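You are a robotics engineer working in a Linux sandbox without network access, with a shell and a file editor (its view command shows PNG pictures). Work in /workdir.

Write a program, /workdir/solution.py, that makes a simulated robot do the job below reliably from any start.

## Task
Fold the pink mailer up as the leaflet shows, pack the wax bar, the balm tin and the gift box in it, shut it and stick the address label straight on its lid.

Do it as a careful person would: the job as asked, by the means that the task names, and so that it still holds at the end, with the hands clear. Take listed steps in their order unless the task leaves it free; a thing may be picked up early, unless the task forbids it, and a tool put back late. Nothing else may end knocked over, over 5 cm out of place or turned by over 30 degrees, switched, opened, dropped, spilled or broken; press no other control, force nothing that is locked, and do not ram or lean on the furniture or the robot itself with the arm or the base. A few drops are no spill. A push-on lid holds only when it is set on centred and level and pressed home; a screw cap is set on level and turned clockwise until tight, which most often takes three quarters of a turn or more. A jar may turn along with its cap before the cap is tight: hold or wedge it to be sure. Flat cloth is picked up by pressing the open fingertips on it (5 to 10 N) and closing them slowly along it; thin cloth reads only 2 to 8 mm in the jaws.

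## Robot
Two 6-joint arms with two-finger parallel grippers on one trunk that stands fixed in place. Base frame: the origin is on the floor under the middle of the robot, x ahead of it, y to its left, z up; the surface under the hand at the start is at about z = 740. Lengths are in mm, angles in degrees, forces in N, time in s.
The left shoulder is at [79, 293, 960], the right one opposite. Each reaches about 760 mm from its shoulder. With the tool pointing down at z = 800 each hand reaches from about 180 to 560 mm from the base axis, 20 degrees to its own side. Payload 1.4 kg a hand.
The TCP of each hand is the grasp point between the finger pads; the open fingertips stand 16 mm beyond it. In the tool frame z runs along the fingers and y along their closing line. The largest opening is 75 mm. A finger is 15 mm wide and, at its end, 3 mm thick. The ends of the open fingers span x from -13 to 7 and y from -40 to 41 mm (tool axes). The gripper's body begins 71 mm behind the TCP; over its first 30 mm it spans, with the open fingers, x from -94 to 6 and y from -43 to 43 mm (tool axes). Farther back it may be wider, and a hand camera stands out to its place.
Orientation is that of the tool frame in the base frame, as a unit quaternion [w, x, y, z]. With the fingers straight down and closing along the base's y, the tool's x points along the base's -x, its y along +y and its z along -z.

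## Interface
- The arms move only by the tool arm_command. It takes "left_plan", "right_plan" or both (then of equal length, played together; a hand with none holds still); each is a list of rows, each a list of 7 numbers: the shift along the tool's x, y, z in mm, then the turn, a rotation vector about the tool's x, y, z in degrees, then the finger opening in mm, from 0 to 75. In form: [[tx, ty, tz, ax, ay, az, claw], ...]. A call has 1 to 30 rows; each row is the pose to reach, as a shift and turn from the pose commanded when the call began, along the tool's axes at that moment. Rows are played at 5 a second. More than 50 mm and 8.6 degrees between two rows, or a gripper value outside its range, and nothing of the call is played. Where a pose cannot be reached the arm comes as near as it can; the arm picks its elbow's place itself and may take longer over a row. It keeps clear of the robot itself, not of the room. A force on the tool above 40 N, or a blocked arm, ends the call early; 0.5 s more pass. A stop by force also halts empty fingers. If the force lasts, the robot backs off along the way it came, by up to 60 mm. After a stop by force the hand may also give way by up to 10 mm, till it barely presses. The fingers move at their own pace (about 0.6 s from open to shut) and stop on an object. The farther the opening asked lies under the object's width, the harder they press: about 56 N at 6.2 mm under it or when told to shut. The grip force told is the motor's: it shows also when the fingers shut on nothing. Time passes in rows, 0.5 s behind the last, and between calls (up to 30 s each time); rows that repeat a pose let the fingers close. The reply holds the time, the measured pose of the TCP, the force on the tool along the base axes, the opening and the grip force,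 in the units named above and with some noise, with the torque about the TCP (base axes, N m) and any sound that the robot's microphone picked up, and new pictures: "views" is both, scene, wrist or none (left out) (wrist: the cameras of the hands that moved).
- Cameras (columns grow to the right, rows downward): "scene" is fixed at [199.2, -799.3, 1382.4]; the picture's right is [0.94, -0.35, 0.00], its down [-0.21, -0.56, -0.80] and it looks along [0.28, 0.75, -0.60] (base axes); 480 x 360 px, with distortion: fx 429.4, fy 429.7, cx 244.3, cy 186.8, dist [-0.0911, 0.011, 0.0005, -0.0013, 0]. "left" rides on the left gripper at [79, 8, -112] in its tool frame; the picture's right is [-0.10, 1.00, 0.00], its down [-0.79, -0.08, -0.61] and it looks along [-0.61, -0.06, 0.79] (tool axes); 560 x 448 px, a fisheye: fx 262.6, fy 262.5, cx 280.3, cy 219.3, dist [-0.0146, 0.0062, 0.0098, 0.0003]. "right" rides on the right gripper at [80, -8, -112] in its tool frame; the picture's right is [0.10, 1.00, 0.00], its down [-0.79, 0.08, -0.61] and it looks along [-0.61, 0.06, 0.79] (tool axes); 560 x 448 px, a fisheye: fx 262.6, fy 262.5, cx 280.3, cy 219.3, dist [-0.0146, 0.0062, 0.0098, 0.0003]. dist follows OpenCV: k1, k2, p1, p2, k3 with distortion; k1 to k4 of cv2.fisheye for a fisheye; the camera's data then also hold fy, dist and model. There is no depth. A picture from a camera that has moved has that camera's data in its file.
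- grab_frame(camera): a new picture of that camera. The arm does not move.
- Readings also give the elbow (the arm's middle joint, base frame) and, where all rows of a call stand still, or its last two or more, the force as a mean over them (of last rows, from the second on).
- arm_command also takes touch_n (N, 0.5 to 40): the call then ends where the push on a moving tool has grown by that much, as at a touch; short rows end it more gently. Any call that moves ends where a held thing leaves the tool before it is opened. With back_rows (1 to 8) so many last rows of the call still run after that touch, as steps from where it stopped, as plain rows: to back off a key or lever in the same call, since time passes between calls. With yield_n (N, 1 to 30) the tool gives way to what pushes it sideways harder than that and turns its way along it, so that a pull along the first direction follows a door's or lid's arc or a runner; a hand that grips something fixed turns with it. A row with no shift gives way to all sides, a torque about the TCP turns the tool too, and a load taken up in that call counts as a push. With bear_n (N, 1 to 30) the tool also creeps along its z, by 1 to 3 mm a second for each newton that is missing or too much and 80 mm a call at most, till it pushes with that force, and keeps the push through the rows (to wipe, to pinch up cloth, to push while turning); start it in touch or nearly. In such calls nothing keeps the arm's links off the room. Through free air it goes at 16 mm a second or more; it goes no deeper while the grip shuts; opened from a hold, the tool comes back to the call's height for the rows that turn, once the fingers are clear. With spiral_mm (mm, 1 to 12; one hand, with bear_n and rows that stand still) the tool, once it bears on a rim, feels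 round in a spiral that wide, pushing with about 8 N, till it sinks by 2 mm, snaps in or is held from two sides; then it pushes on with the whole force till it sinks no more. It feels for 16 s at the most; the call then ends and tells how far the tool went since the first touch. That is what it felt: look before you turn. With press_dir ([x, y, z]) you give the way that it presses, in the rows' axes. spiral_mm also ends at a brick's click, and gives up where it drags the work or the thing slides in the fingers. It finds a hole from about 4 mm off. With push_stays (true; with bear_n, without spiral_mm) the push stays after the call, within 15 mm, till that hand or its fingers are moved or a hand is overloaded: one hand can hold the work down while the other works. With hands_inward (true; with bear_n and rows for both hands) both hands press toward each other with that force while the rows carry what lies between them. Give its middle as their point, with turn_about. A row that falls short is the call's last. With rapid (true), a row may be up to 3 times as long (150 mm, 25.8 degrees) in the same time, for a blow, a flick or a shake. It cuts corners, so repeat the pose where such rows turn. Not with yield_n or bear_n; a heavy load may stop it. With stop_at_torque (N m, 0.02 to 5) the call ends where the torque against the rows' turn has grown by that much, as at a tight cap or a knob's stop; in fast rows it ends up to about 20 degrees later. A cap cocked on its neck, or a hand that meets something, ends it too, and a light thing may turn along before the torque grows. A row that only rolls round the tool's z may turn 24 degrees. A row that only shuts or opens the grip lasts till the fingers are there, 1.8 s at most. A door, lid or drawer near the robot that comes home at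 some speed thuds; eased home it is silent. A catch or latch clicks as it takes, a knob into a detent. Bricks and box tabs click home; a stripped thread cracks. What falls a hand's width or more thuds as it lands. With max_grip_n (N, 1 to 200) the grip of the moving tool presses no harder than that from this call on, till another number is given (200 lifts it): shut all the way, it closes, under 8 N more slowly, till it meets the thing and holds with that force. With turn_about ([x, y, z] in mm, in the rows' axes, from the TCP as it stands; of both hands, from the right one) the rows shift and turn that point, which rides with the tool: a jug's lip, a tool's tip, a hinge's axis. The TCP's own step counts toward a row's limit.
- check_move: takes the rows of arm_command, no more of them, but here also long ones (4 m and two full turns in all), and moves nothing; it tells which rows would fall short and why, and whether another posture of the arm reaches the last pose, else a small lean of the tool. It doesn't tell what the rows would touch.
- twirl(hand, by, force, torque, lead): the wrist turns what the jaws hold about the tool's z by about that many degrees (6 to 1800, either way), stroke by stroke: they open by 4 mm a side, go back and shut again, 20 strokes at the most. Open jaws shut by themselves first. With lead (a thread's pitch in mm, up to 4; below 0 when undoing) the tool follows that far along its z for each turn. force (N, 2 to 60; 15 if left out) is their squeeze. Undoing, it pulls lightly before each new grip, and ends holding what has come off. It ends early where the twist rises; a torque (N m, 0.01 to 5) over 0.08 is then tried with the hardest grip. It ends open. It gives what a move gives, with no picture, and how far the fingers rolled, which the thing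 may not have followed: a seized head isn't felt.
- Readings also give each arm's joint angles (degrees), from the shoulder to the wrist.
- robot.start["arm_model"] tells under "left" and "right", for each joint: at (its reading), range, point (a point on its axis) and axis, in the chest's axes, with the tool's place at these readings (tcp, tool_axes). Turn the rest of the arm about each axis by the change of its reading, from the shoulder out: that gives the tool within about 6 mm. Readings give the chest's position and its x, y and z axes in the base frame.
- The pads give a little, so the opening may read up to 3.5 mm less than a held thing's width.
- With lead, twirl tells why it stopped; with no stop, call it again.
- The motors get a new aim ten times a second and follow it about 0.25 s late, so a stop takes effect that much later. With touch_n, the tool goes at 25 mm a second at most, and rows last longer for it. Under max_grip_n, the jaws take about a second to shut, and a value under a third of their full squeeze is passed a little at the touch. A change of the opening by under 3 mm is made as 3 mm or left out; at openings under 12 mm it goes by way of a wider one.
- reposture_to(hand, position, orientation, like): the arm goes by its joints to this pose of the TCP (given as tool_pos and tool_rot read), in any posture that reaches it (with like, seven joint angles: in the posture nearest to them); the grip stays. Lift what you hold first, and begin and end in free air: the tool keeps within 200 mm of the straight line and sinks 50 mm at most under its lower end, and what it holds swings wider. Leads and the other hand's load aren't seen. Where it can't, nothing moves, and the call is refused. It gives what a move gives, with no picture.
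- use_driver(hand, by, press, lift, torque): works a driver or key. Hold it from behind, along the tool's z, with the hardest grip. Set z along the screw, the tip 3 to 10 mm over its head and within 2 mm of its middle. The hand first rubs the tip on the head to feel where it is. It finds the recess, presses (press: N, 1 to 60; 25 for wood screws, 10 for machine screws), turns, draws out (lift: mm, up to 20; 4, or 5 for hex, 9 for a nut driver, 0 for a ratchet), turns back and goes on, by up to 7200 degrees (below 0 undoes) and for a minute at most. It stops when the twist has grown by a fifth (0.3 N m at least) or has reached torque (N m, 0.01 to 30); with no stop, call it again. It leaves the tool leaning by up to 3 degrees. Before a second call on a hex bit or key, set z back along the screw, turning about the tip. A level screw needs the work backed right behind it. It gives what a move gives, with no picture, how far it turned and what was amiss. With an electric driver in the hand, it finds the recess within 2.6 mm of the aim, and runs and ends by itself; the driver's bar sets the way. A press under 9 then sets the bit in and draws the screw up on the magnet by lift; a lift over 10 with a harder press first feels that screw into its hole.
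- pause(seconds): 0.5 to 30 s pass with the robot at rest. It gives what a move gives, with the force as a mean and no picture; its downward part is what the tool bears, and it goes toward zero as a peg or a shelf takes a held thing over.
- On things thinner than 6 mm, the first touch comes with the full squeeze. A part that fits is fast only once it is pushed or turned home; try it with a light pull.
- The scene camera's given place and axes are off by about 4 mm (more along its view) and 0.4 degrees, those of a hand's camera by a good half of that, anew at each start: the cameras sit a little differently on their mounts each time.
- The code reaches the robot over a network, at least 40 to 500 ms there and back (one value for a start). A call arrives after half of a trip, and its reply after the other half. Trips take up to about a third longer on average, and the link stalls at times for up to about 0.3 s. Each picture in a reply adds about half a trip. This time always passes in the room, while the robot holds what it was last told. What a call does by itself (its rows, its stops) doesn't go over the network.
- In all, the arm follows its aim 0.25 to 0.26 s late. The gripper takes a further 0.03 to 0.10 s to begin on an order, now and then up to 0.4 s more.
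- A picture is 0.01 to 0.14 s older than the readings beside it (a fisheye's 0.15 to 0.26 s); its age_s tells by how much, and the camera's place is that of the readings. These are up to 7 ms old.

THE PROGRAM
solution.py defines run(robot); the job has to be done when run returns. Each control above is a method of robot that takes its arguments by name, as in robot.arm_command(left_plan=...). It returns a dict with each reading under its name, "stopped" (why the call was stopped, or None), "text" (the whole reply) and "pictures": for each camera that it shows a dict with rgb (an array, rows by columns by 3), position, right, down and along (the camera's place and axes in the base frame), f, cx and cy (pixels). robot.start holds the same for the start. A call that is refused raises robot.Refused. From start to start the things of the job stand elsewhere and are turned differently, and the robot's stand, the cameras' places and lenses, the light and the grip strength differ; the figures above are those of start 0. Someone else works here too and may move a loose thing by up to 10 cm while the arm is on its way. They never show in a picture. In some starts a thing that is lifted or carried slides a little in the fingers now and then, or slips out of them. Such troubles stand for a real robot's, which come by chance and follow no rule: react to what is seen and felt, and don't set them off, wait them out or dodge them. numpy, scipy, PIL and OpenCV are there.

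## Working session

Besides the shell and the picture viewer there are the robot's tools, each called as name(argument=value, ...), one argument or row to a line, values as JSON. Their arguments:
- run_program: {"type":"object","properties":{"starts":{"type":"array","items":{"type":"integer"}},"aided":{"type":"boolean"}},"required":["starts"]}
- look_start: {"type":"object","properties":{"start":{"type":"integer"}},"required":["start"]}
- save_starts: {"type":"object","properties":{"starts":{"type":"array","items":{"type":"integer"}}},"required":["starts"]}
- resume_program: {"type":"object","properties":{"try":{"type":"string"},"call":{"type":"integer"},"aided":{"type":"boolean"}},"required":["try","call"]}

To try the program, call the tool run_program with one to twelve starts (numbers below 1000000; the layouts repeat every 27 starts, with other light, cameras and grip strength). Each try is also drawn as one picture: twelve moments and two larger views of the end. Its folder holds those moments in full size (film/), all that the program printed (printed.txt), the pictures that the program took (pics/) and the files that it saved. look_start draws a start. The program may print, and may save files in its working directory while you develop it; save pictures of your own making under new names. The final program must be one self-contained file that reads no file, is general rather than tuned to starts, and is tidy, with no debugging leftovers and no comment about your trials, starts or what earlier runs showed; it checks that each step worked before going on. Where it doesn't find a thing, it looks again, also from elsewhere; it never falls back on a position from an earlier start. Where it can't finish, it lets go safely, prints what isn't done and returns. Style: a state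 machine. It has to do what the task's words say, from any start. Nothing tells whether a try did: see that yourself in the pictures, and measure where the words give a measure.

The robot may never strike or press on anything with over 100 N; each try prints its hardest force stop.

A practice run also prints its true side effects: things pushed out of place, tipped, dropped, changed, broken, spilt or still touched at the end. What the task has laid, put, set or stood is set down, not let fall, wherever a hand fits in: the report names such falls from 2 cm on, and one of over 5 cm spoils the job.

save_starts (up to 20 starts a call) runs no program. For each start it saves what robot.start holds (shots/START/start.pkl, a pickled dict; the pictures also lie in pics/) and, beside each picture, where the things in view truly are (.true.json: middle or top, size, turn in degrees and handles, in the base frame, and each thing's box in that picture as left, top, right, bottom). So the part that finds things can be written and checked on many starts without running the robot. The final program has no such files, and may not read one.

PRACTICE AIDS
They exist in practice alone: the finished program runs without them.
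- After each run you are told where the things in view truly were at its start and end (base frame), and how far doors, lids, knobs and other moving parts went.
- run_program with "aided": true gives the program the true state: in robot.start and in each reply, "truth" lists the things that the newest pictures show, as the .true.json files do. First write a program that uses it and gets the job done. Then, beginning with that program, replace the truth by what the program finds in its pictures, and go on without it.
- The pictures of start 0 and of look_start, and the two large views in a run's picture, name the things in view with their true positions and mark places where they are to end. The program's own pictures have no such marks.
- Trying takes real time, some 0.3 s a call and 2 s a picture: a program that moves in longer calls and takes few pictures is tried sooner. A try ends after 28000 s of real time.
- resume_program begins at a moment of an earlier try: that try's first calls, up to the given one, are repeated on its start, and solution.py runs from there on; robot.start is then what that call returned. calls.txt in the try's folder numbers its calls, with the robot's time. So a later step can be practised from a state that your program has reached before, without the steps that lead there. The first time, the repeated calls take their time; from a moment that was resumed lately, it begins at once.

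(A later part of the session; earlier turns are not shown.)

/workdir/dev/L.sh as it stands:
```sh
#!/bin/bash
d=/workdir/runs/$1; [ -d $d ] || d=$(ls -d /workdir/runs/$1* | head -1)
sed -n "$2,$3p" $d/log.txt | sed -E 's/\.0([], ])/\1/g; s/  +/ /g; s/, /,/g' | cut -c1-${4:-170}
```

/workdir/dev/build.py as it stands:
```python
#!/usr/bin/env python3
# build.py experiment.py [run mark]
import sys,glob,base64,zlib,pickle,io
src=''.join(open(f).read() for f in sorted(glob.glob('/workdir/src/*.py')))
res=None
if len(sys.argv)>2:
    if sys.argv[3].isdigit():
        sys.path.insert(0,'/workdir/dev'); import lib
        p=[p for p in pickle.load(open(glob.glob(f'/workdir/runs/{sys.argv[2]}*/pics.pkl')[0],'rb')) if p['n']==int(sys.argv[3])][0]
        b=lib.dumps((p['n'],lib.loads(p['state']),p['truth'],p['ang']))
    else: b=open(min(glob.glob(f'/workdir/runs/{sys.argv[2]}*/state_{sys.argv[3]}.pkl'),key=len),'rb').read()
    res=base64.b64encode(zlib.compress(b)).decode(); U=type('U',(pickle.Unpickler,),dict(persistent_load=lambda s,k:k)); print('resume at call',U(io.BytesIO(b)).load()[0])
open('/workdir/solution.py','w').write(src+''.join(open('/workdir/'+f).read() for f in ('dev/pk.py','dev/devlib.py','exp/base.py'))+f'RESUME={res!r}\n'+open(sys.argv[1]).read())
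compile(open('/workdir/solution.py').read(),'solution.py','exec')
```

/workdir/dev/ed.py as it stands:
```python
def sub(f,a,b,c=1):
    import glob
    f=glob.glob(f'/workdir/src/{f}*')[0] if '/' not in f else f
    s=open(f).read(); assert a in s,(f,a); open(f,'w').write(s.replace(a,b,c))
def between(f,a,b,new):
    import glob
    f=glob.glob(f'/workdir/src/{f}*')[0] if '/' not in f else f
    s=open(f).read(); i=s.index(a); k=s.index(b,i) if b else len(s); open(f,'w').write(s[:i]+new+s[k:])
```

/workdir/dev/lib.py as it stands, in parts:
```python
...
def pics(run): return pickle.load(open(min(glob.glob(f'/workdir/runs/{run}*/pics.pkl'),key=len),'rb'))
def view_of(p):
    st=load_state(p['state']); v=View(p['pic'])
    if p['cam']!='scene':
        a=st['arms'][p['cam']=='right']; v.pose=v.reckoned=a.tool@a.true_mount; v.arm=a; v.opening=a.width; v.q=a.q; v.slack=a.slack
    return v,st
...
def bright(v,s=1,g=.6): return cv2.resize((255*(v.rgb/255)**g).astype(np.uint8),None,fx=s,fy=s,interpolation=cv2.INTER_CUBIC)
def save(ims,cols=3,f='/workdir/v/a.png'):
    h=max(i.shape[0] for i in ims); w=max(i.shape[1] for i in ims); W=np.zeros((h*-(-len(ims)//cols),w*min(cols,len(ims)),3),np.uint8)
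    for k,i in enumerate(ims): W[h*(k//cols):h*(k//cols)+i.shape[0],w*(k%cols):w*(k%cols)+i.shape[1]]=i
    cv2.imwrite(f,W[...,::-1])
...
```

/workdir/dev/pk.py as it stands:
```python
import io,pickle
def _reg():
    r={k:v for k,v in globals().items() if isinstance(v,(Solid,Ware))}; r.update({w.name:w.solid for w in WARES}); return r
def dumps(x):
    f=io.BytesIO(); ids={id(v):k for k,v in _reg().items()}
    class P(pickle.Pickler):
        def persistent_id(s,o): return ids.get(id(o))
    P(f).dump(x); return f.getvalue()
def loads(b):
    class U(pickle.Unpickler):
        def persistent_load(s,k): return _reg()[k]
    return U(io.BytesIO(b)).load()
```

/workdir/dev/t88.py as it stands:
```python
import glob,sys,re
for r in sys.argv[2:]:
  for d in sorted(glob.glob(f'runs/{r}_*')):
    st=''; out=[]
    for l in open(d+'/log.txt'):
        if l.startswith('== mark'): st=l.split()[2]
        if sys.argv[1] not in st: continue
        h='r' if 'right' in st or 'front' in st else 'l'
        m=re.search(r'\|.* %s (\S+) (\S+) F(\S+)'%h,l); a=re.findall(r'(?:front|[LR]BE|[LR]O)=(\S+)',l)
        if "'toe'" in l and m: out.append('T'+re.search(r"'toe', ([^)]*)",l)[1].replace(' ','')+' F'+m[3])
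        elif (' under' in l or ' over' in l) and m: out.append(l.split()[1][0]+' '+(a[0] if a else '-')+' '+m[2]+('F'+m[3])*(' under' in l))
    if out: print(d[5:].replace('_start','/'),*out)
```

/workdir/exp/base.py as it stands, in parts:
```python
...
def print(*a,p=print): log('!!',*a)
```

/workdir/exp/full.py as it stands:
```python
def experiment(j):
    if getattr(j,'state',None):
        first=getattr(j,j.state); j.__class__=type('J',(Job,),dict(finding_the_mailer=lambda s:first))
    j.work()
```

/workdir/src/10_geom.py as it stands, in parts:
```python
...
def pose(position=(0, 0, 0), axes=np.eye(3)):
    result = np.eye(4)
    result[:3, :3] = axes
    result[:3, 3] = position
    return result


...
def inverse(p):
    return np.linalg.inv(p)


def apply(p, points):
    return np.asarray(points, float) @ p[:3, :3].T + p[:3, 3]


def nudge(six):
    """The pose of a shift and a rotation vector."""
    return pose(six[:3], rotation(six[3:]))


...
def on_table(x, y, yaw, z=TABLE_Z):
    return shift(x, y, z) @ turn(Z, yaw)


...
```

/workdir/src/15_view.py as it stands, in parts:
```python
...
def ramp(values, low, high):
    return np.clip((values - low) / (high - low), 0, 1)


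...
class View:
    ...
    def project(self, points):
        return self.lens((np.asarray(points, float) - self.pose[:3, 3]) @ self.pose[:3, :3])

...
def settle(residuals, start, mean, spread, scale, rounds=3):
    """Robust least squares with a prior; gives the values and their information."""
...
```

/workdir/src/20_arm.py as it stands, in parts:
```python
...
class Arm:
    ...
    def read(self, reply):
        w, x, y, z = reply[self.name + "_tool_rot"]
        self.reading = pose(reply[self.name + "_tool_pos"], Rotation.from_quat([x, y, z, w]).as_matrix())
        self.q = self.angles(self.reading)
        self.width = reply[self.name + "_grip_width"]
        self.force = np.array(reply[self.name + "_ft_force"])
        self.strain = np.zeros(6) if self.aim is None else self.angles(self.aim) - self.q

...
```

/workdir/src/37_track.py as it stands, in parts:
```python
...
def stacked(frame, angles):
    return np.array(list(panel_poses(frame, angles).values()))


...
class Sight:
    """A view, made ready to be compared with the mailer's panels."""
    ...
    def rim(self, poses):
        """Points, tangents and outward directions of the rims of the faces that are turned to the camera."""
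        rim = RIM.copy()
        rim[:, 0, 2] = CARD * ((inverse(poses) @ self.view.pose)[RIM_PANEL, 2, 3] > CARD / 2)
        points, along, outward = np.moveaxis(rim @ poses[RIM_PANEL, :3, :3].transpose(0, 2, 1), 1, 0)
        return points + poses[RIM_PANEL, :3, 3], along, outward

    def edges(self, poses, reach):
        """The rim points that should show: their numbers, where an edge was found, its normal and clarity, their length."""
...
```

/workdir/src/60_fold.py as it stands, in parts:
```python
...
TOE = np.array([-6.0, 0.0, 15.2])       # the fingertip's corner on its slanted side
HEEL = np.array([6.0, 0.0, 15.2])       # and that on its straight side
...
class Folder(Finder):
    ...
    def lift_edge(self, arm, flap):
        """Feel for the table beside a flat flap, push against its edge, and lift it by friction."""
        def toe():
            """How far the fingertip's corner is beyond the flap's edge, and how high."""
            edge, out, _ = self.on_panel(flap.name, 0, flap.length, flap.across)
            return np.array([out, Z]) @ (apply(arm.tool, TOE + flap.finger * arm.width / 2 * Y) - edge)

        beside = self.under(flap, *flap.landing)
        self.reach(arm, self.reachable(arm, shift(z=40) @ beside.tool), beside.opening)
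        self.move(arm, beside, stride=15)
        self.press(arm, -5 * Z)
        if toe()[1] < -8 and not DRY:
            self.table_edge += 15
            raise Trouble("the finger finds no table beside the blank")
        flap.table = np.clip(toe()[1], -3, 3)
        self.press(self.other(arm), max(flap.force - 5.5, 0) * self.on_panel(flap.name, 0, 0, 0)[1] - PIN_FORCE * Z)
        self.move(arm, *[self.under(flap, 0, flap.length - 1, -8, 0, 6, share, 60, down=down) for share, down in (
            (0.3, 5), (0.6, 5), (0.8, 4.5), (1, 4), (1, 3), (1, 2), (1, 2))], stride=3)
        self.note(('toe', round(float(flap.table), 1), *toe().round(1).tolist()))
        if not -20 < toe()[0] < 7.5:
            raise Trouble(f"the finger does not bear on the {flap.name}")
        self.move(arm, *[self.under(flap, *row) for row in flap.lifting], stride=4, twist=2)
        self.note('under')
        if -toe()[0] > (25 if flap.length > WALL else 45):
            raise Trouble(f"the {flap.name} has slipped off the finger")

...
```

resume_program(
  try="138_start315",
  call=175,
  aided=true,
)

```text
start 315: the program ran to its end; ended at 413 s after 6 calls; force stops 0; side effects: order box is still touched; order box back is still touched; picture: runs/139_start315/film.png
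truly, at the start (base frame, mm): pink mailer middle [429.0, -98.0, 741.0], turned -78.0 degrees; wax bar middle [509.0, 248.0, 753.0], turned -83.0 degrees; pink mailer inside top [433.0, -97.0, 743.0], turned -78.0 degrees; balm tin middle [422.0, 233.0, 753.0], turned -72.0 degrees; gift box middle [596.0, 262.0, 753.0], turned -76.0 degrees; address label middle [503.0, -424.0, 815.0], turned -117.0 degrees; pink mailer front wall middle [342.0, -117.0, 741.0], turned to 0.0 degrees (shut 90.0, open 0.0); pink mailer right front ear middle [367.0, -229.0, 741.0], turned to -0.0 degrees (shut 90.0, open 0.0); pink mailer left front ear middle [319.0, -4.0, 741.0], turned to -0.0 degrees (shut 90.0, open 0.0); pink mailer right outer wall middle [455.0, -221.0, 741.0], turned to -0.0 degrees (shut 90.0, open 0.0); pink mailer right wall top middle [463.0, -256.0, 741.0], turned to 0.0 degrees (shut 90.0, open 0.0); pink mailer left outer wall middle [402.0, 25.0, 741.0], turned to -0.0 degrees (shut 90.0, open 0.0); pink mailer right inner wall middle [470.0, -291.0, 741.0], turned to 0.0 degrees (shut 90.0, open 0.0); pink mailer back wall middle [516.0, -79.0, 741.0], turned to -0.0 degrees (shut 90.0, open 0.0); pink mailer left wall top middle [395.0, 60.0, 741.0], turned to 0.0 degrees (shut 90.0, open 0.0); pink mailer right back ear middle [539.0, -192.0, 741.0], turned to 0.0 degrees (shut 90.0, open 0.0)
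truly, at the end (base frame, mm): pink mailer middle [417.0, -85.0, 741.0], turned -84.0 degrees; wax bar middle [509.0, 248.0, 753.0], turned -83.0 degrees; pink mailer inside top [421.0, -84.0, 743.0], turned -84.0 degrees; balm tin middle [422.0, 233.0, 753.0], turned -72.0 degrees; gift box middle [596.0, 262.0, 753.0], turned -76.0 degrees; pink mailer left back ear middle [491.0, 40.0, 742.0], turned to 0.0 degrees (shut 90.0, open 0.0); pink mailer back wall middle [506.0, -74.0, 741.0], turned to -0.0 degrees (shut 90.0, open 0.0); pink mailer right back ear middle [515.0, -171.0, 766.0], turned to 73.8 degrees (shut 90.0, open 0.0); pink mailer left outer wall middle [403.0, 41.0, 742.0], turned to 0.0 degrees (shut 90.0, open 0.0); pink mailer left wall top middle [399.0, 76.0, 742.0], turned to 0.1 degrees (shut 90.0, open 0.0); pink mailer right outer wall middle [431.0, -210.0, 742.0], turned to 0.3 degrees (shut 90.0, open 0.0); pink mailer left inner wall middle [395.0, 111.0, 742.0], turned to -0.0 degrees (shut 90.0, open 0.0); pink mailer right front ear middle [384.0, -182.0, 779.0], turned to 82.0 degrees (shut 90.0, open 0.0); pink mailer left lid wing middle [581.0, 41.0, 742.0], turned to 0.2 degrees (shut 90.0, open 0.0); pink mailer left front ear middle [364.0, 0.0, 779.0], turned to 88.9 degrees (shut 90.0, open 0.0); pink mailer front wall middle [350.0, -92.0, 772.0], turned to 69.7 degrees (shut 90.0, open 0.0)
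truly, parts that move: pink mailer front wall turns from 90 (shut) to 0 (open) degrees: 0 at the start, 0 to 147 on the way, 69.7 at the end; pink mailer right front ear turns from 90 (shut) to 0 (open) degrees: -0 at the start, -27.9 to 140.8 on the way, 82 at the end; pink mailer left front ear turns from 90 (shut) to 0 (open) degrees: -0 at the start, -27.9 to 152.1 on the way, 88.9 at the end; pink mailer right outer wall turns from 90 (shut) to 0 (open) degrees: -0 at the start, -0 to 0.3 on the way, 0.3 at the end; pink mailer right wall top turns from 90 (shut) to 0 (open) degrees: 0 at the start, 0 to 0.1 on the way, 0.1 at the end; pink mailer left outer wall turns from 90 (shut) to 0 (open) degrees: -0 at the start, -0 to 0.1 on the way, 0 at the end; pink mailer right inner wall turns from 90 (shut) to 0 (open) degrees: 0 at the start, -0.1 to 0 on the way, -0.1 at the end; pink mailer back wall turns from 90 (shut) to 0 (open) degrees: -0 at the start, -0.1 to -0 on the way, -0 at the end
```

```bash
cd /workdir && dev/L.sh 139 1 50 220
```

```text
 place [420. -82. 8. 16. 18.]
[176] above [417,-85,741] 6 0 front=70 LFE=89 RFE=82 RBE=74 | l (74,121,41) (2,0,-1) F(-3,2,0) w61 r (49,-33,6) (-4,2,-1) F(-1,-1,27) w60
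[-0.3 1.4 -0.8 0.7 0.5 0.8] 11.64 [25.6 67.6 42.2 69. 81.9 24.5] []
[177] half | l (72,121,18) (0,0,0) F(0,0,0) w61
[-0. 2. -1.5 0.9 0.5 0.6]
[178] beside | l (70,123,6) (-2,2,4) F(3,-1,9) w61
[ 0. 1.9 1.1 -1.9 0.3 0.6]
[179] pressed | l (71,124,7) (-1,3,4) F(-1,-2,10) w61
[ 0.2 4.3 0.6 -2.2 1.6 -1.1]
== mark end 181 t 411.9
real 12.73 cpu 2.02 pics 2
```

```bash
cd /workdir && cat > dev/t92.py <<'E'
exec(open('dev/lib.py').read())
P=pics('139_start315')
ims=[]
for p in P:
    v,st=view_of(p); im=bright(v,2)
    a=st['arms'][0]
    pts=apply(a.tool,np.array([TOE+30*Y,TOE-30*Y])); print(apply(inverse(st['box']),pts))
    for q in v.project(pts): cv2.circle(im,tuple(int(x) for x in q*2),3,(0,255,0),1)
    c=(v.project(pts).mean(0)*2).astype(int); im=im[max(c[1]-220,0):c[1]+160,max(c[0]-280,0):c[0]+280]
    ims.append(im)
save(ims,2)
E
python3 dev/t92.py
```

```text
[[ 80.7 153.1   4.2]
 [ 73.1  93.9  10. ]]
[[ 80.7 153.1   4.2]
 [ 73.1  93.9  10. ]]
```

View /workdir/v/a.png

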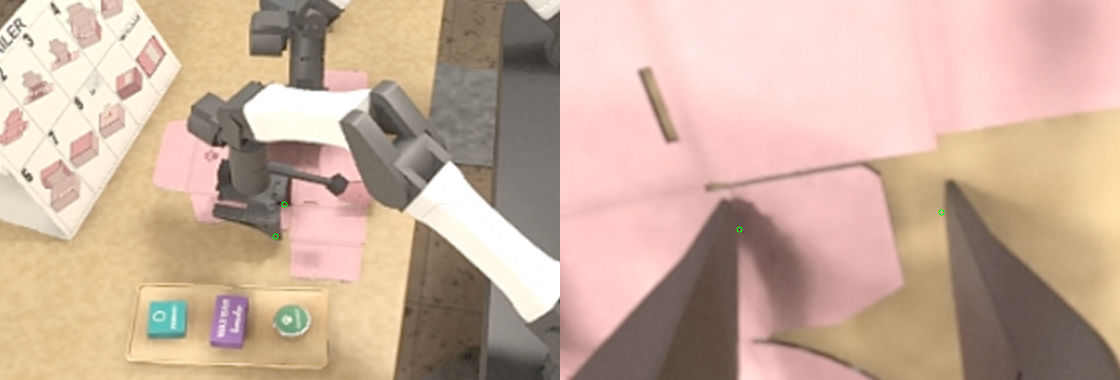

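```bash
cd /workdir && cat > dev/t92.py <<'E'
exec(open('dev/lib.py').read())
p=pics('139_start315')[-1]
v,st=view_of(p); a=st['arms'][0]
t=[t for t in p['truth'] if t['name']=='pink mailer'] if isinstance(p['truth'],list) else None
box=on_table(417,-85,6.3)
s=Sight(v,[]); poses=stacked(box,st['angles']); x=np.zeros(6)
for reach in (10,8,5,3):
    which,pix,nor,cl,le=s.edges(poses,reach); pts=s.rim(poses)[0][which]
    def f(x):
        v.pose=v.reckoned@nudge(x); return ((v.project(pts)-pix)*nor).sum(1)*ramp(cl,.35,.8)
    x=settle(f,x,np.zeros(6),[10,10,10,4,4,4],.7,4)[0]; e=f(x); print(len(e),np.median(abs(e)).round(2),x)
tool=v.pose@inverse(a.true_mount)
print(apply(inverse(box)@tool,np.array([TOE+30*Y,TOE-30*Y,HEEL+30*Y,HEEL-30*Y])))
E
python3 dev/t92.py; grep calibrated runs/138_start315/log.txt; python3 dev/t88.py ears 133 138 | sed 's/ u [^T]*//g; s/ F([^)]*)//g' | tr '\n' '|'
```

```text
243 0.12 [ 6.2 -0.5  2.8  0.9 -0.4 -0. ]
241 0.12 [ 5.7 -1.   2.5  0.7 -0.2  0. ]
241 0.11 [ 5.7 -1.1  2.5  0.7 -0.2  0. ]
241 0.11 [ 5.7 -1.1  2.5  0.7 -0.2  0. ]
[[ 79.5 156.8   0.1]
 [ 71.9  97.6   6. ]
 [ 67.6 158.4   0.3]
 [ 60.   99.1   6.1]]
calibrated 18 1.21 [ 429.3 -100.6  740. ] 12.1 [-0.1 -0.3  0.   0.   0.   0. ]
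133/270 T0.2,6.6,1.7T0.0,-0.5,1.5|133/271 T0.9,0.7,2.0T0.7,-0.3,1.3|133/272 T0.1,-0.9,1.8T1.3,0.8,1.9|133/274 T0.6,-0.3,1.4T-0.1,1.2,1.5|133/275 T0.2,0.6,0.4T1.0,2.9,4.3|133/277 T1.3,0.8,0.8T-0.3,0.4,1.0|133/281 T1.0,0.1,2.5T-0.8,1.9,0.5|133/284 T0.1,-0.6,1.0T1.4,0.3,0.9|133/295 T-0.4,-0.2,-0.1T-0.4,1.0,0.8|138/286 T0.5,1.4,2.5T0.3,-0.7,0.3|138/300 T0.5,0.6,1.2T0.0,0.6,2.4|138/303 T-0.5,-2.9,2.0T-0.1,1.2,3.8|138/306 T0.4,-0.2,0.0T0.2,0.5,2.2|138/307 T3.0,-1.0,2.7T1.4,0.7,3.7|138/309 T1.3,0.4,1.1T0.7,1.5,0.8|138/310 T0.1,0.0,0.8T1.9,-0.1,2.4|138/312 T1.2,0.4,1.7T1.3,0.4,2.9|138/315 T-0.1,1.7,-0.1T3.0,-43.1,10.3 T3.0,-7.6,13.5|138/317 T-0.1,-0.9,1.7T0.6,-0.6,1.1|138/320 T0.0,0.6,0.9T1.2,0.9,0.7|138/323 T0.5,0.8,0.3T1.8,1.2,2.1|
```

```bash
cd /workdir && cat > /tmp/e.py <<'E'
exec(open('dev/ed.py').read())
sub('60','np.clip(toe()[1], -3, 3)','np.clip(toe()[1], -5, 6)')
E
python3 /tmp/e.py; python3 dev/build.py exp/full.py
```

```text
(no output)
```

run_program(
  starts=[324,325,326,328,329,331,341,343,345,346,348,349],
  aided=true,
)

```text
start 324: the program ran to its end; ended at 1349 s after 564 calls; force stops 0; side effects: none; picture: runs/140_start324/film.png
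truly, at the start (base frame, mm): pink mailer middle [362.0, -96.0, 741.0], turned -73.0 degrees; wax bar middle [435.0, 245.0, 753.0], turned -79.0 degrees; pink mailer inside top [366.0, -95.0, 743.0], turned -73.0 degrees; balm tin middle [350.0, 224.0, 753.0], turned -68.0 degrees; gift box middle [521.0, 266.0, 753.0], turned -72.0 degrees; address label middle [431.0, -420.0, 815.0], turned -54.0 degrees; pink mailer right outer wall middle [400.0, -217.0, 741.0], turned to -0.0 degrees (shut 90.0, open 0.0); pink mailer right front ear middle [313.0, -232.0, 741.0], turned to -0.0 degrees (shut 90.0, open 0.0); pink mailer right wall top middle [410.0, -251.0, 741.0], turned to 0.0 degrees (shut 90.0, open 0.0); pink mailer front wall middle [277.0, -123.0, 741.0], turned to 0.0 degrees (shut 90.0, open 0.0); pink mailer right back ear middle [480.0, -180.0, 741.0], turned to 0.0 degrees (shut 90.0, open 0.0); pink mailer right inner wall middle [421.0, -284.0, 741.0], turned to 0.0 degrees (shut 90.0, open 0.0); pink mailer back wall middle [447.0, -70.0, 741.0], turned to -0.0 degrees (shut 90.0, open 0.0); pink mailer left front ear middle [244.0, -13.0, 741.0], turned to -0.0 degrees (shut 90.0, open 0.0); pink mailer left outer wall middle [324.0, 24.0, 741.0], turned to -0.0 degrees (shut 90.0, open 0.0); pink mailer right lid wing middle [562.0, -145.0, 741.0], turned to 0.0 degrees (shut 90.0, open 0.0)
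truly, at the end (base frame, mm): address label middle [431.0, -25.0, 806.0], turned -75.0 degrees; pink mailer left wall top middle [398.0, 84.0, 807.0], turned to 89.5 degrees (shut 90.0, open 0.0); pink mailer right wall top middle [444.0, -90.0, 807.0], turned to 89.6 degrees (shut 90.0, open 0.0); pink mailer left outer wall middle [397.0, 87.0, 774.0], turned to 89.6 degrees (shut 90.0, open 0.0); pink mailer left lid wing middle [401.0, 76.0, 780.0], turned to 91.6 degrees (shut 90.0, open 0.0); pink mailer right lid wing middle [444.0, -82.0, 780.0], turned to 89.1 degrees (shut 90.0, open 0.0); pink mailer right outer wall middle [445.0, -93.0, 774.0], turned to 89.6 degrees (shut 90.0, open 0.0); pink mailer left inner wall middle [399.0, 80.0, 775.0], turned to 89.9 degrees (shut 90.0, open 0.0); pink mailer right inner wall middle [443.0, -87.0, 775.0], turned to 89.7 degrees (shut 90.0, open 0.0); pink mailer lid middle [421.0, -3.0, 804.0], turned to 91.3 degrees (shut 90.0, open 0.0); pink mailer front wall middle [366.0, -18.0, 774.0], turned to 89.3 degrees (shut 90.0, open 0.0); order tray middle [435.0, 245.0, 744.0], turned -76.0 degrees; label feeder middle [461.0, -397.0, 777.0], turned -54.0 degrees; mailer leaflet middle [854.0, -88.0, 873.0], turned -91.0 degrees
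truly, parts that move: pink mailer right outer wall turns from 90 (shut) to 0 (open) degrees: -0 at the start, -0 to 95.5 on the way, 89.6 at the end; pink mailer right front ear turns from 90 (shut) to 0 (open) degrees: -0 at the start, -27.9 to 141 on the way, 89.5 at the end; pink mailer right wall top turns from 90 (shut) to 0 (open) degrees: 0 at the start, 0 to 98.1 on the way, 89.6 at the end; pink mailer front wall turns from 90 (shut) to 0 (open) degrees: 0 at the start, 0 to 146.9 on the way, 89.3 at the end; pink mailer right back ear turns from 90 (shut) to 0 (open) degrees: 0 at the start, 0 to 145.1 on the way, 89.5 at the end; pink mailer right inner wall turns from 90 (shut) to 0 (open) degrees: 0 at the start, 0 to 99.2 on the way, 89.7 at the end; pink mailer back wall turns from 90 (shut) to 0 (open) degrees: -0 at the start, -0.1 to 91.2 on the way, 91.1 at the end; pink mailer left front ear turns from 90 (shut) to 0 (open) degrees: -0 at the start, -27.9 to 147.8 on the way, 89.5 at the end

start 325: the program ran to its end; ended at 1317 s after 530 calls; force stops 0; side effects: none; picture: runs/140_start325/film.png
truly, at the start (base frame, mm): pink mailer middle [430.0, -45.0, 741.0], turned -74.0 degrees; wax bar middle [477.0, 277.0, 753.0], turned -96.0 degrees; pink mailer inside top [434.0, -44.0, 743.0], turned -74.0 degrees; balm tin middle [389.0, 282.0, 753.0], turned -85.0 degrees; gift box middle [565.0, 272.0, 753.0], turned -89.0 degrees; address label middle [472.0, -365.0, 815.0], turned -92.0 degrees; pink mailer left inner wall middle [376.0, 144.0, 741.0], turned to 0.0 degrees (shut 90.0, open 0.0); pink mailer left wall top middle [386.0, 110.0, 741.0], turned to 0.0 degrees (shut 90.0, open 0.0); pink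 mailer left outer wall middle [396.0, 76.0, 741.0], turned to -0.0 degrees (shut 90.0, open 0.0); pink mailer left front ear middle [314.0, 42.0, 741.0], turned to -0.0 degrees (shut 90.0, open 0.0); order tray middle [477.0, 277.0, 744.0], turned -93.0 degrees; pink mailer left back ear middle [483.0, 89.0, 741.0], turned to 0.0 degrees (shut 90.0, open 0.0); pink mailer front wall middle [344.0, -69.0, 741.0], turned to 0.0 degrees (shut 90.0, open 0.0); pink mailer right front ear middle [377.0, -180.0, 741.0], turned to -0.0 degrees (shut 90.0, open 0.0); pink mailer left lid wing middle [571.0, 105.0, 741.0], turned to 0.0 degrees (shut 90.0, open 0.0); pink mailer back wall middle [516.0, -21.0, 741.0], turned to -0.0 degrees (shut 90.0, open 0.0)
truly, at the end (base frame, mm): address label middle [425.0, -31.0, 806.0], turned -91.0 degrees; pink mailer left wall top middle [422.0, 85.0, 807.0], turned to 89.7 degrees (shut 90.0, open 0.0); pink mailer right wall top middle [420.0, -96.0, 807.0], turned to 89.2 degrees (shut 90.0, open 0.0); pink mailer left lid wing middle [423.0, 77.0, 780.0], turned to 89.1 degrees (shut 90.0, open 0.0); pink mailer left outer wall middle [422.0, 88.0, 774.0], turned to 89.6 degrees (shut 90.0, open 0.0); pink mailer left inner wall middle [422.0, 81.0, 775.0], turned to 89.6 degrees (shut 90.0, open 0.0); pink mailer right outer wall middle [420.0, -99.0, 774.0], turned to 89.6 degrees (shut 90.0, open 0.0); pink mailer right lid wing middle [422.0, -88.0, 780.0], turned to 89.5 degrees (shut 90.0, open 0.0); pink mailer right inner wall middle [420.0, -92.0, 775.0], turned to 90.1 degrees (shut 90.0, open 0.0); pink mailer lid middle [422.0, -6.0, 804.0], turned to 91.3 degrees (shut 90.0, open 0.0); pink mailer front wall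 middle [364.0, -5.0, 774.0], turned to 89.3 degrees (shut 90.0, open 0.0); order tray middle [477.0, 277.0, 744.0], turned -93.0 degrees; label feeder middle [510.0, -366.0, 777.0], turned -92.0 degrees
truly, parts that move: pink mailer left inner wall turns from 90 (shut) to 0 (open) degrees: 0 at the start, 0 to 108.5 on the way, 89.6 at the end; pink mailer left wall top turns from 90 (shut) to 0 (open) degrees: 0 at the start, 0 to 98.4 on the way, 89.7 at the end; pink mailer left outer wall turns from 90 (shut) to 0 (open) degrees: -0 at the start, -0 to 95.5 on the way, 89.6 at the end; pink mailer left front ear turns from 90 (shut) to 0 (open) degrees: -0 at the start, -27.9 to 146.4 on the way, 89.5 at the end; pink mailer left back ear turns from 90 (shut) to 0 (open) degrees: 0 at the start, 0 to 144.6 on the way, 89.5 at the end; pink mailer front wall turns from 90 (shut) to 0 (open) degrees: 0 at the start, 0 to 147 on the way, 89.3 at the end; pink mailer right front ear turns from 90 (shut) to 0 (open) degrees: -0 at the start, -27.9 to 142.9 on the way, 89.5 at the end; pink mailer left lid wing turns from 90 (shut) to 0 (open) degrees: 0 at the start, -1.2 to 149.5 on the way, 89.1 at the end

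start 326: the program ran to its end; ended at 1361 s after 552 calls; force stops 1, the hardest at 42 N; side effects: none; picture: runs/140_start326/film.png
truly, at the start (base frame, mm): pink mailer middle [358.0, -97.0, 741.0], turned -100.0 degrees; wax bar middle [405.0, 232.0, 753.0], turned -88.0 degrees; pink mailer inside top [362.0, -98.0, 743.0], turned -100.0 degrees; balm tin middle [318.0, 224.0, 753.0], turned -77.0 degrees; gift box middle [493.0, 240.0, 753.0], turned -81.0 degrees; address label middle [403.0, -415.0, 815.0], turned -79.0 degrees; pink mailer front wall middle [270.0, -82.0, 741.0], turned to 0.0 degrees (shut 90.0, open 0.0); pink mailer right front ear middle [252.0, -195.0, 741.0], turned to -0.0 degrees (shut 90.0, open 0.0); pink mailer left front ear middle [291.0, 31.0, 741.0], turned to -0.0 degrees (shut 90.0, open 0.0); pink mailer right outer wall middle [336.0, -221.0, 741.0], turned to -0.0 degrees (shut 90.0, open 0.0); pink mailer right wall top middle [330.0, -257.0, 741.0], turned to 0.0 degrees (shut 90.0, open 0.0); pink mailer left outer wall middle [379.0, 27.0, 741.0], turned to -0.0 degrees (shut 90.0, open 0.0); pink mailer back wall middle [445.0, -112.0, 741.0], turned to -0.0 degrees (shut 90.0, open 0.0); pink mailer right inner wall middle [324.0, -291.0, 741.0], turned to 0.0 degrees (shut 90.0, open 0.0); pink mailer left wall top middle [385.0, 62.0, 741.0], turned to 0.0 degrees (shut 90.0, open 0.0); pink mailer right back ear middle [424.0, -225.0, 741.0], turned to 0.0 degrees (shut 90.0, open 0.0)
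truly, at the end (base frame, mm): address label middle [429.0, -67.0, 806.0], turned -89.0 degrees; pink mailer left wall top middle [425.0, 49.0, 807.0], turned to 89.9 degrees (shut 90.0, open 0.0); pink mailer right wall top middle [430.0, -131.0, 806.0], turned to 90.7 degrees (shut 90.0, open 0.0); pink mailer left outer wall middle [425.0, 52.0, 774.0], turned to 89.6 degrees (shut 90.0, open 0.0); pink mailer left lid wing middle [426.0, 41.0, 780.0], turned to 90.3 degrees (shut 90.0, open 0.0); pink mailer right outer wall middle [430.0, -135.0, 774.0], turned to 89.6 degrees (shut 90.0, open 0.0); pink mailer right lid wing middle [431.0, -123.0, 780.0], turned to 90.3 degrees (shut 90.0, open 0.0); pink mailer left inner wall middle [425.0, 45.0, 775.0], turned to 89.5 degrees (shut 90.0, open 0.0); pink mailer right inner wall middle [430.0, -128.0, 774.0], turned to 88.7 degrees (shut 90.0, open 0.0); pink mailer lid middle [428.0, -41.0, 804.0], turned to 91.3 degrees (shut 90.0, open 0.0); order tray middle [405.0, 232.0, 744.0], turned -85.0 degrees; pink mailer front wall middle [370.0, -43.0, 774.0], turned to 89.3 degrees (shut 90.0, open 0.0); label feeder middle [440.0, -408.0, 777.0], turned -79.0 degrees; mailer leaflet middle [786.0, -92.0, 873.0], turned -84.0 degrees
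truly, parts that move: pink mailer front wall turns from 90 (shut) to 0 (open) degrees: 0 at the start, 0 to 147.1 on the way, 89.3 at the end; pink mailer right front ear turns from 90 (shut) to 0 (open) degrees: -0 at the start, -27.9 to 140.3 on the way, 89.5 at the end; pink mailer left front ear turns from 90 (shut) to 0 (open) degrees: -0 at the start, -27.9 to 148.9 on the way, 89.5 at the end; pink mailer right outer wall turns from 90 (shut) to 0 (open) degrees: -0 at the start, -0 to 95.4 on the way, 89.6 at the end; pink mailer right wall top turns from 90 (shut) to 0 (open) degrees: 0 at the start, 0 to 99.2 on the way, 90.7 at the end; pink mailer left outer wall turns from 90 (shut) to 0 (open) degrees: -0 at the start, -0 to 95.8 on the way, 89.6 at the end; pink mailer back wall turns from 90 (shut) to 0 (open) degrees: -0 at the start, -0 to 91.2 on the way, 91.1 at the end; pink mailer right inner wall turns from 90 (shut) to 0 (open) degrees: 0 at the start, 0 to 98.9 on the way, 88.7 at the end

start 328: the program ran to its end; ended at 253 s after 142 calls; force stops 0; side effects: none; picture: runs/140_start328/film.png
truly, at the start (base frame, mm): pink mailer middle [452.0, -150.0, 741.0], turned -86.0 degrees; wax bar middle [523.0, 169.0, 753.0], turned -98.0 degrees; pink mailer inside top [456.0, -150.0, 743.0], turned -86.0 degrees; balm tin middle [436.0, 177.0, 753.0], turned -87.0 degrees; gift box middle [611.0, 162.0, 753.0], turned -91.0 degrees; address label middle [502.0, -453.0, 815.0], turned -115.0 degrees; pink mailer front wall middle [364.0, -156.0, 741.0], turned to 0.0 degrees (shut 90.0, open 0.0); pink mailer left front ear middle [358.0, -41.0, 741.0], turned to -0.0 degrees (shut 90.0, open 0.0); pink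 mailer right front ear middle [372.0, -271.0, 741.0], turned to -0.0 degrees (shut 90.0, open 0.0); pink mailer left outer wall middle [444.0, -25.0, 741.0], turned to -0.0 degrees (shut 90.0, open 0.0); pink mailer right outer wall middle [460.0, -276.0, 741.0], turned to -0.0 degrees (shut 90.0, open 0.0); pink mailer left wall top middle [442.0, 11.0, 741.0], turned to 0.0 degrees (shut 90.0, open 0.0); pink mailer left inner wall middle [440.0, 46.0, 741.0], turned to 0.0 degrees (shut 90.0, open 0.0); pink mailer right wall top middle [462.0, -312.0, 741.0], turned to 0.0 degrees (shut 90.0, open 0.0); pink mailer back wall middle [541.0, -145.0, 741.0], turned to -0.0 degrees (shut 90.0, open 0.0); pink mailer left back ear middle [533.0, -30.0, 741.0], turned to 0.0 degrees (shut 90.0, open 0.0)
truly, at the end (base frame, mm): pink mailer middle [446.0, -147.0, 742.0], turned -86.0 degrees; pink mailer inside top [450.0, -147.0, 743.0], turned -86.0 degrees; address label middle [502.0, -453.0, 815.0], turned -115.0 degrees; pink mailer left back ear middle [527.0, -27.0, 742.0], turned to 0.0 degrees (shut 90.0, open 0.0); pink mailer front wall middle [358.0, -152.0, 742.0], turned to 0.0 degrees (shut 90.0, open 0.0); pink mailer back wall middle [535.0, -141.0, 741.0], turned to -0.0 degrees (shut 90.0, open 0.0); pink mailer right front ear middle [366.0, -267.0, 742.0], turned to 0.0 degrees (shut 90.0, open 0.0); pink mailer left outer wall middle [439.0, -21.0, 742.0], turned to 0.0 degrees (shut 90.0, open 0.0); pink mailer left wall top middle [437.0, 15.0, 742.0], turned to -0.0 degrees (shut 90.0, open 0.0); pink mailer left lid wing middle [616.0, -30.0, 742.0], turned to 0.0 degrees (shut 90.0, open 0.0); pink mailer right outer wall middle [454.0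, -273.0, 742.0], turned to 0.0 degrees (shut 90.0, open 0.0); pink mailer lid middle [623.0, -136.0, 742.0], turned to 0.0 degrees (shut 90.0, open 0.0); pink mailer left inner wall middle [434.0, 50.0, 742.0], turned to -0.0 degrees (shut 90.0, open 0.0); pink mailer left front ear middle [352.0, -37.0, 742.0], turned to 0.0 degrees (shut 90.0, open 0.0); pink mailer right wall top middle [456.0, -308.0, 742.0], turned to -0.0 degrees (shut 90.0, open 0.0); pink mailer right back ear middle [541.0, -256.0, 742.0], turned to 0.0 degrees (shut 90.0, open 0.0)
truly, parts that move: pink mailer front wall turns from 90 (shut) to 0 (open) degrees: 0 at the start, 0 to 0 on the way, 0 at the end; pink mailer left front ear turns from 90 (shut) to 0 (open) degrees: -0 at the start, -0 to -0 on the way, 0 at the end; pink mailer right front ear turns from 90 (shut) to 0 (open) degrees: -0 at the start, -0 to -0 on the way, 0 at the end; pink mailer left outer wall turns from 90 (shut) to 0 (open) degrees: -0 at the start, -0 to -0 on the way, 0 at the end; pink mailer right outer wall turns from 90 (shut) to 0 (open) degrees: -0 at the start, -0 to -0 on the way, 0 at the end; pink mailer left wall top turns from 90 (shut) to 0 (open) degrees: 0 at the start, 0 to 0 on the way, -0 at the end; pink mailer left inner wall turns from 90 (shut) to 0 (open) degrees: 0 at the start, 0 to 0 on the way, -0 at the end; pink mailer right wall top turns from 90 (shut) to 0 (open) degrees: 0 at the start, 0 to 0 on the way, -0 at the end

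start 329: the program ran to its end; ended at 1412 s after 575 calls; force stops 0; side effects: none; picture: runs/140_start329/film.png
truly, at the start (base frame, mm): pink mailer middle [426.0, -121.0, 741.0], turned -109.0 degrees; wax bar middle [521.0, 218.0, 753.0], turned -119.0 degrees; pink mailer inside top [430.0, -123.0, 743.0], turned -109.0 degrees; balm tin middle [442.0, 256.0, 753.0], turned -108.0 degrees; gift box middle [601.0, 180.0, 753.0], turned -112.0 degrees; address label middle [473.0, -466.0, 815.0], turned -75.0 degrees; pink mailer front wall middle [342.0, -93.0, 741.0], turned to 0.0 degrees (shut 90.0, open 0.0); pink mailer right front ear middle [306.0, -203.0, 741.0], turned to -0.0 degrees (shut 90.0, open 0.0); pink mailer right outer wall middle [386.0, -241.0, 741.0], turned to -0.0 degrees (shut 90.0, open 0.0); pink mailer left front ear middle [379.0, 16.0, 741.0], turned to -0.0 degrees (shut 90.0, open 0.0); pink mailer right wall top middle [375.0, -275.0, 741.0], turned to 0.0 degrees (shut 90.0, open 0.0); pink mailer left outer wall middle [466.0, -2.0, 741.0], turned to -0.0 degrees (shut 90.0, open 0.0); pink mailer right inner wall middle [363.0, -308.0, 741.0], turned to 0.0 degrees (shut 90.0, open 0.0); pink mailer back wall middle [511.0, -150.0, 741.0], turned to -0.0 degrees (shut 90.0, open 0.0); pink mailer right back ear middle [473.0, -258.0, 741.0], turned to 0.0 degrees (shut 90.0, open 0.0); pink mailer left wall top middle [477.0, 32.0, 741.0], turned to 0.0 degrees (shut 90.0, open 0.0)
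truly, at the end (base frame, mm): address label middle [445.0, -17.0, 806.0], turned -75.0 degrees; pink mailer left wall top middle [414.0, 93.0, 807.0], turned to 90.0 degrees (shut 90.0, open 0.0); pink mailer right wall top middle [460.0, -82.0, 807.0], turned to 89.0 degrees (shut 90.0, open 0.0); pink mailer left lid wing middle [417.0, 85.0, 780.0], turned to 89.1 degrees (shut 90.0, open 0.0); pink mailer right outer wall middle [461.0, -85.0, 774.0], turned to 89.6 degrees (shut 90.0, open 0.0); pink mailer left outer wall middle [413.0, 96.0, 774.0], turned to 89.6 degrees (shut 90.0, open 0.0); pink mailer right lid wing middle [459.0, -73.0, 780.0], turned to 90.1 degrees (shut 90.0, open 0.0); pink mailer right inner wall middle [459.0, -78.0, 775.0], turned to 90.4 degrees (shut 90.0, open 0.0); pink mailer left inner wall middle [415.0, 89.0, 775.0], turned to 89.4 degrees (shut 90.0, open 0.0); pink mailer lid middle [437.0, 6.0, 804.0], turned to 91.3 degrees (shut 90.0, open 0.0); pink mailer front wall middle [382.0, -9.0, 774.0], turned to 89.3 degrees (shut 90.0, open 0.0); order tray middle [521.0, 218.0, 744.0], turned -116.0 degrees; label feeder middle [510.0, -456.0, 777.0], turned -75.0 degrees; mailer leaflet middle [868.0, -148.0, 873.0], turned -103.0 degrees
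truly, parts that move: pink mailer front wall turns from 90 (shut) to 0 (open) degrees: 0 at the start, 0 to 147.6 on the way, 89.3 at the end; pink mailer right front ear turns from 90 (shut) to 0 (open) degrees: -0 at the start, -29.8 to 143.2 on the way, 89.5 at the end; pink mailer right outer wall turns from 90 (shut) to 0 (open) degrees: -0 at the start, -0 to 95.1 on the way, 89.6 at the end; pink mailer left front ear turns from 90 (shut) to 0 (open) degrees: -0 at the start, -29.8 to 157.8 on the way, 89.5 at the end; pink mailer right wall top turns from 90 (shut) to 0 (open) degrees: 0 at the start, 0 to 98.1 on the way, 89 at the end; pink mailer left outer wall turns from 90 (shut) to 0 (open) degrees: -0 at the start, -0 to 95.1 on the way, 89.6 at the end; pink mailer right inner wall turns from 90 (shut) to 0 (open) degrees: 0 at the start, 0 to 111 on the way, 90.4 at the end; pink mailer back wall turns from 90 (shut) to 0 (open) degrees: -0 at the start, -0 to 91.2 on the way, 91.1 at the end

start 331: the program ran to its end; ended at 1435 s after 547 calls; force stops 0; side effects: none; picture: runs/140_start331/film.png
truly, at the start (base frame, mm): pink mailer middle [448.0, -64.0, 741.0], turned -74.0 degrees; wax bar middle [529.0, 263.0, 753.0], turned -89.0 degrees; pink mailer inside top [452.0, -63.0, 743.0], turned -74.0 degrees; balm tin middle [441.0, 256.0, 753.0], turned -78.0 degrees; gift box middle [617.0, 270.0, 753.0], turned -82.0 degrees; address label middle [515.0, -437.0, 815.0], turned -79.0 degrees; label feeder middle [552.0, -430.0, 777.0], turned -79.0 degrees; pink mailer right front ear middle [395.0, -199.0, 741.0], turned to -0.0 degrees (shut 90.0, open 0.0); pink mailer right inner wall middle [501.0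, -254.0, 741.0], turned to 0.0 degrees (shut 90.0, open 0.0); order tray middle [529.0, 263.0, 744.0], turned -86.0 degrees; pink mailer right wall top middle [492.0, -220.0, 741.0], turned to 0.0 degrees (shut 90.0, open 0.0); pink mailer right outer wall middle [482.0, -186.0, 741.0], turned to -0.0 degrees (shut 90.0, open 0.0); pink mailer left inner wall middle [395.0, 125.0, 741.0], turned to 0.0 degrees (shut 90.0, open 0.0)
truly, at the end (base frame, mm): address label middle [438.0, -31.0, 806.0], turned -75.0 degrees; pink mailer right wall top middle [448.0, -96.0, 807.0], turned to 89.6 degrees (shut 90.0, open 0.0); pink mailer left wall top middle [402.0, 78.0, 807.0], turned to 90.0 degrees (shut 90.0, open 0.0); pink mailer right lid wing middle [447.0, -88.0, 780.0], turned to 89.1 degrees (shut 90.0, open 0.0); pink mailer right outer wall middle [449.0, -99.0, 774.0], turned to 89.6 degrees (shut 90.0, open 0.0); pink mailer left lid wing middle [405.0, 71.0, 780.0], turned to 89.1 degrees (shut 90.0, open 0.0); pink mailer left outer wall middle [401.0, 82.0, 774.0], turned to 89.6 degrees (shut 90.0, open 0.0); pink mailer right inner wall middle [447.0, -92.0, 775.0], turned to 89.8 degrees (shut 90.0, open 0.0); pink mailer left inner wall middle [403.0, 75.0, 775.0], turned to 89.4 degrees (shut 90.0, open 0.0); pink mailer lid middle [426.0, -9.0, 804.0], turned to 91.3 degrees (shut 90.0, open 0.0); pink mailer front wall middle [370.0, -23.0, 774.0], turned to 89.3 degrees (shut 90.0, open 0.0); order tray middle [529.0, 263.0, 744.0], turned -86.0 degrees; label feeder middle [552.0, -430.0, 777.0], turned -79.0 degrees
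truly, parts that move: pink mailer right front ear turns from 90 (shut) to 0 (open) degrees: -0 at the start, -27.9 to 140.2 on the way, 89.5 at the end; pink mailer right inner wall turns from 90 (shut) to 0 (open) degrees: 0 at the start, 0 to 99.3 on the way, 89.8 at the end; pink mailer right wall top turns from 90 (shut) to 0 (open) degrees: 0 at the start, 0 to 98.3 on the way, 89.6 at the end; pink mailer right outer wall turns from 90 (shut) to 0 (open) degrees: -0 at the start, -0.1 to 95.6 on the way, 89.6 at the end; pink mailer left inner wall turns from 90 (shut) to 0 (open) degrees: 0 at the start, 0 to 98.9 on the way, 89.4 at the end; pink mailer front wall turns from 90 (shut) to 0 (open) degrees: 0 at the start, 0 to 147 on the way, 89.3 at the end; pink mailer left front ear turns from 90 (shut) to 0 (open) degrees: -0 at the start, -27.9 to 170.4 on the way, 89.5 at the end; pink mailer left outer wall turns from 90 (shut) to 0 (open) degrees: -0 at the start, -0 to 95.7 on the way, 89.6 at the end

start 341: the program ran to its end; ended at 1361 s after 548 calls; force stops 0; side effects: none; picture: runs/140_start341/film.png
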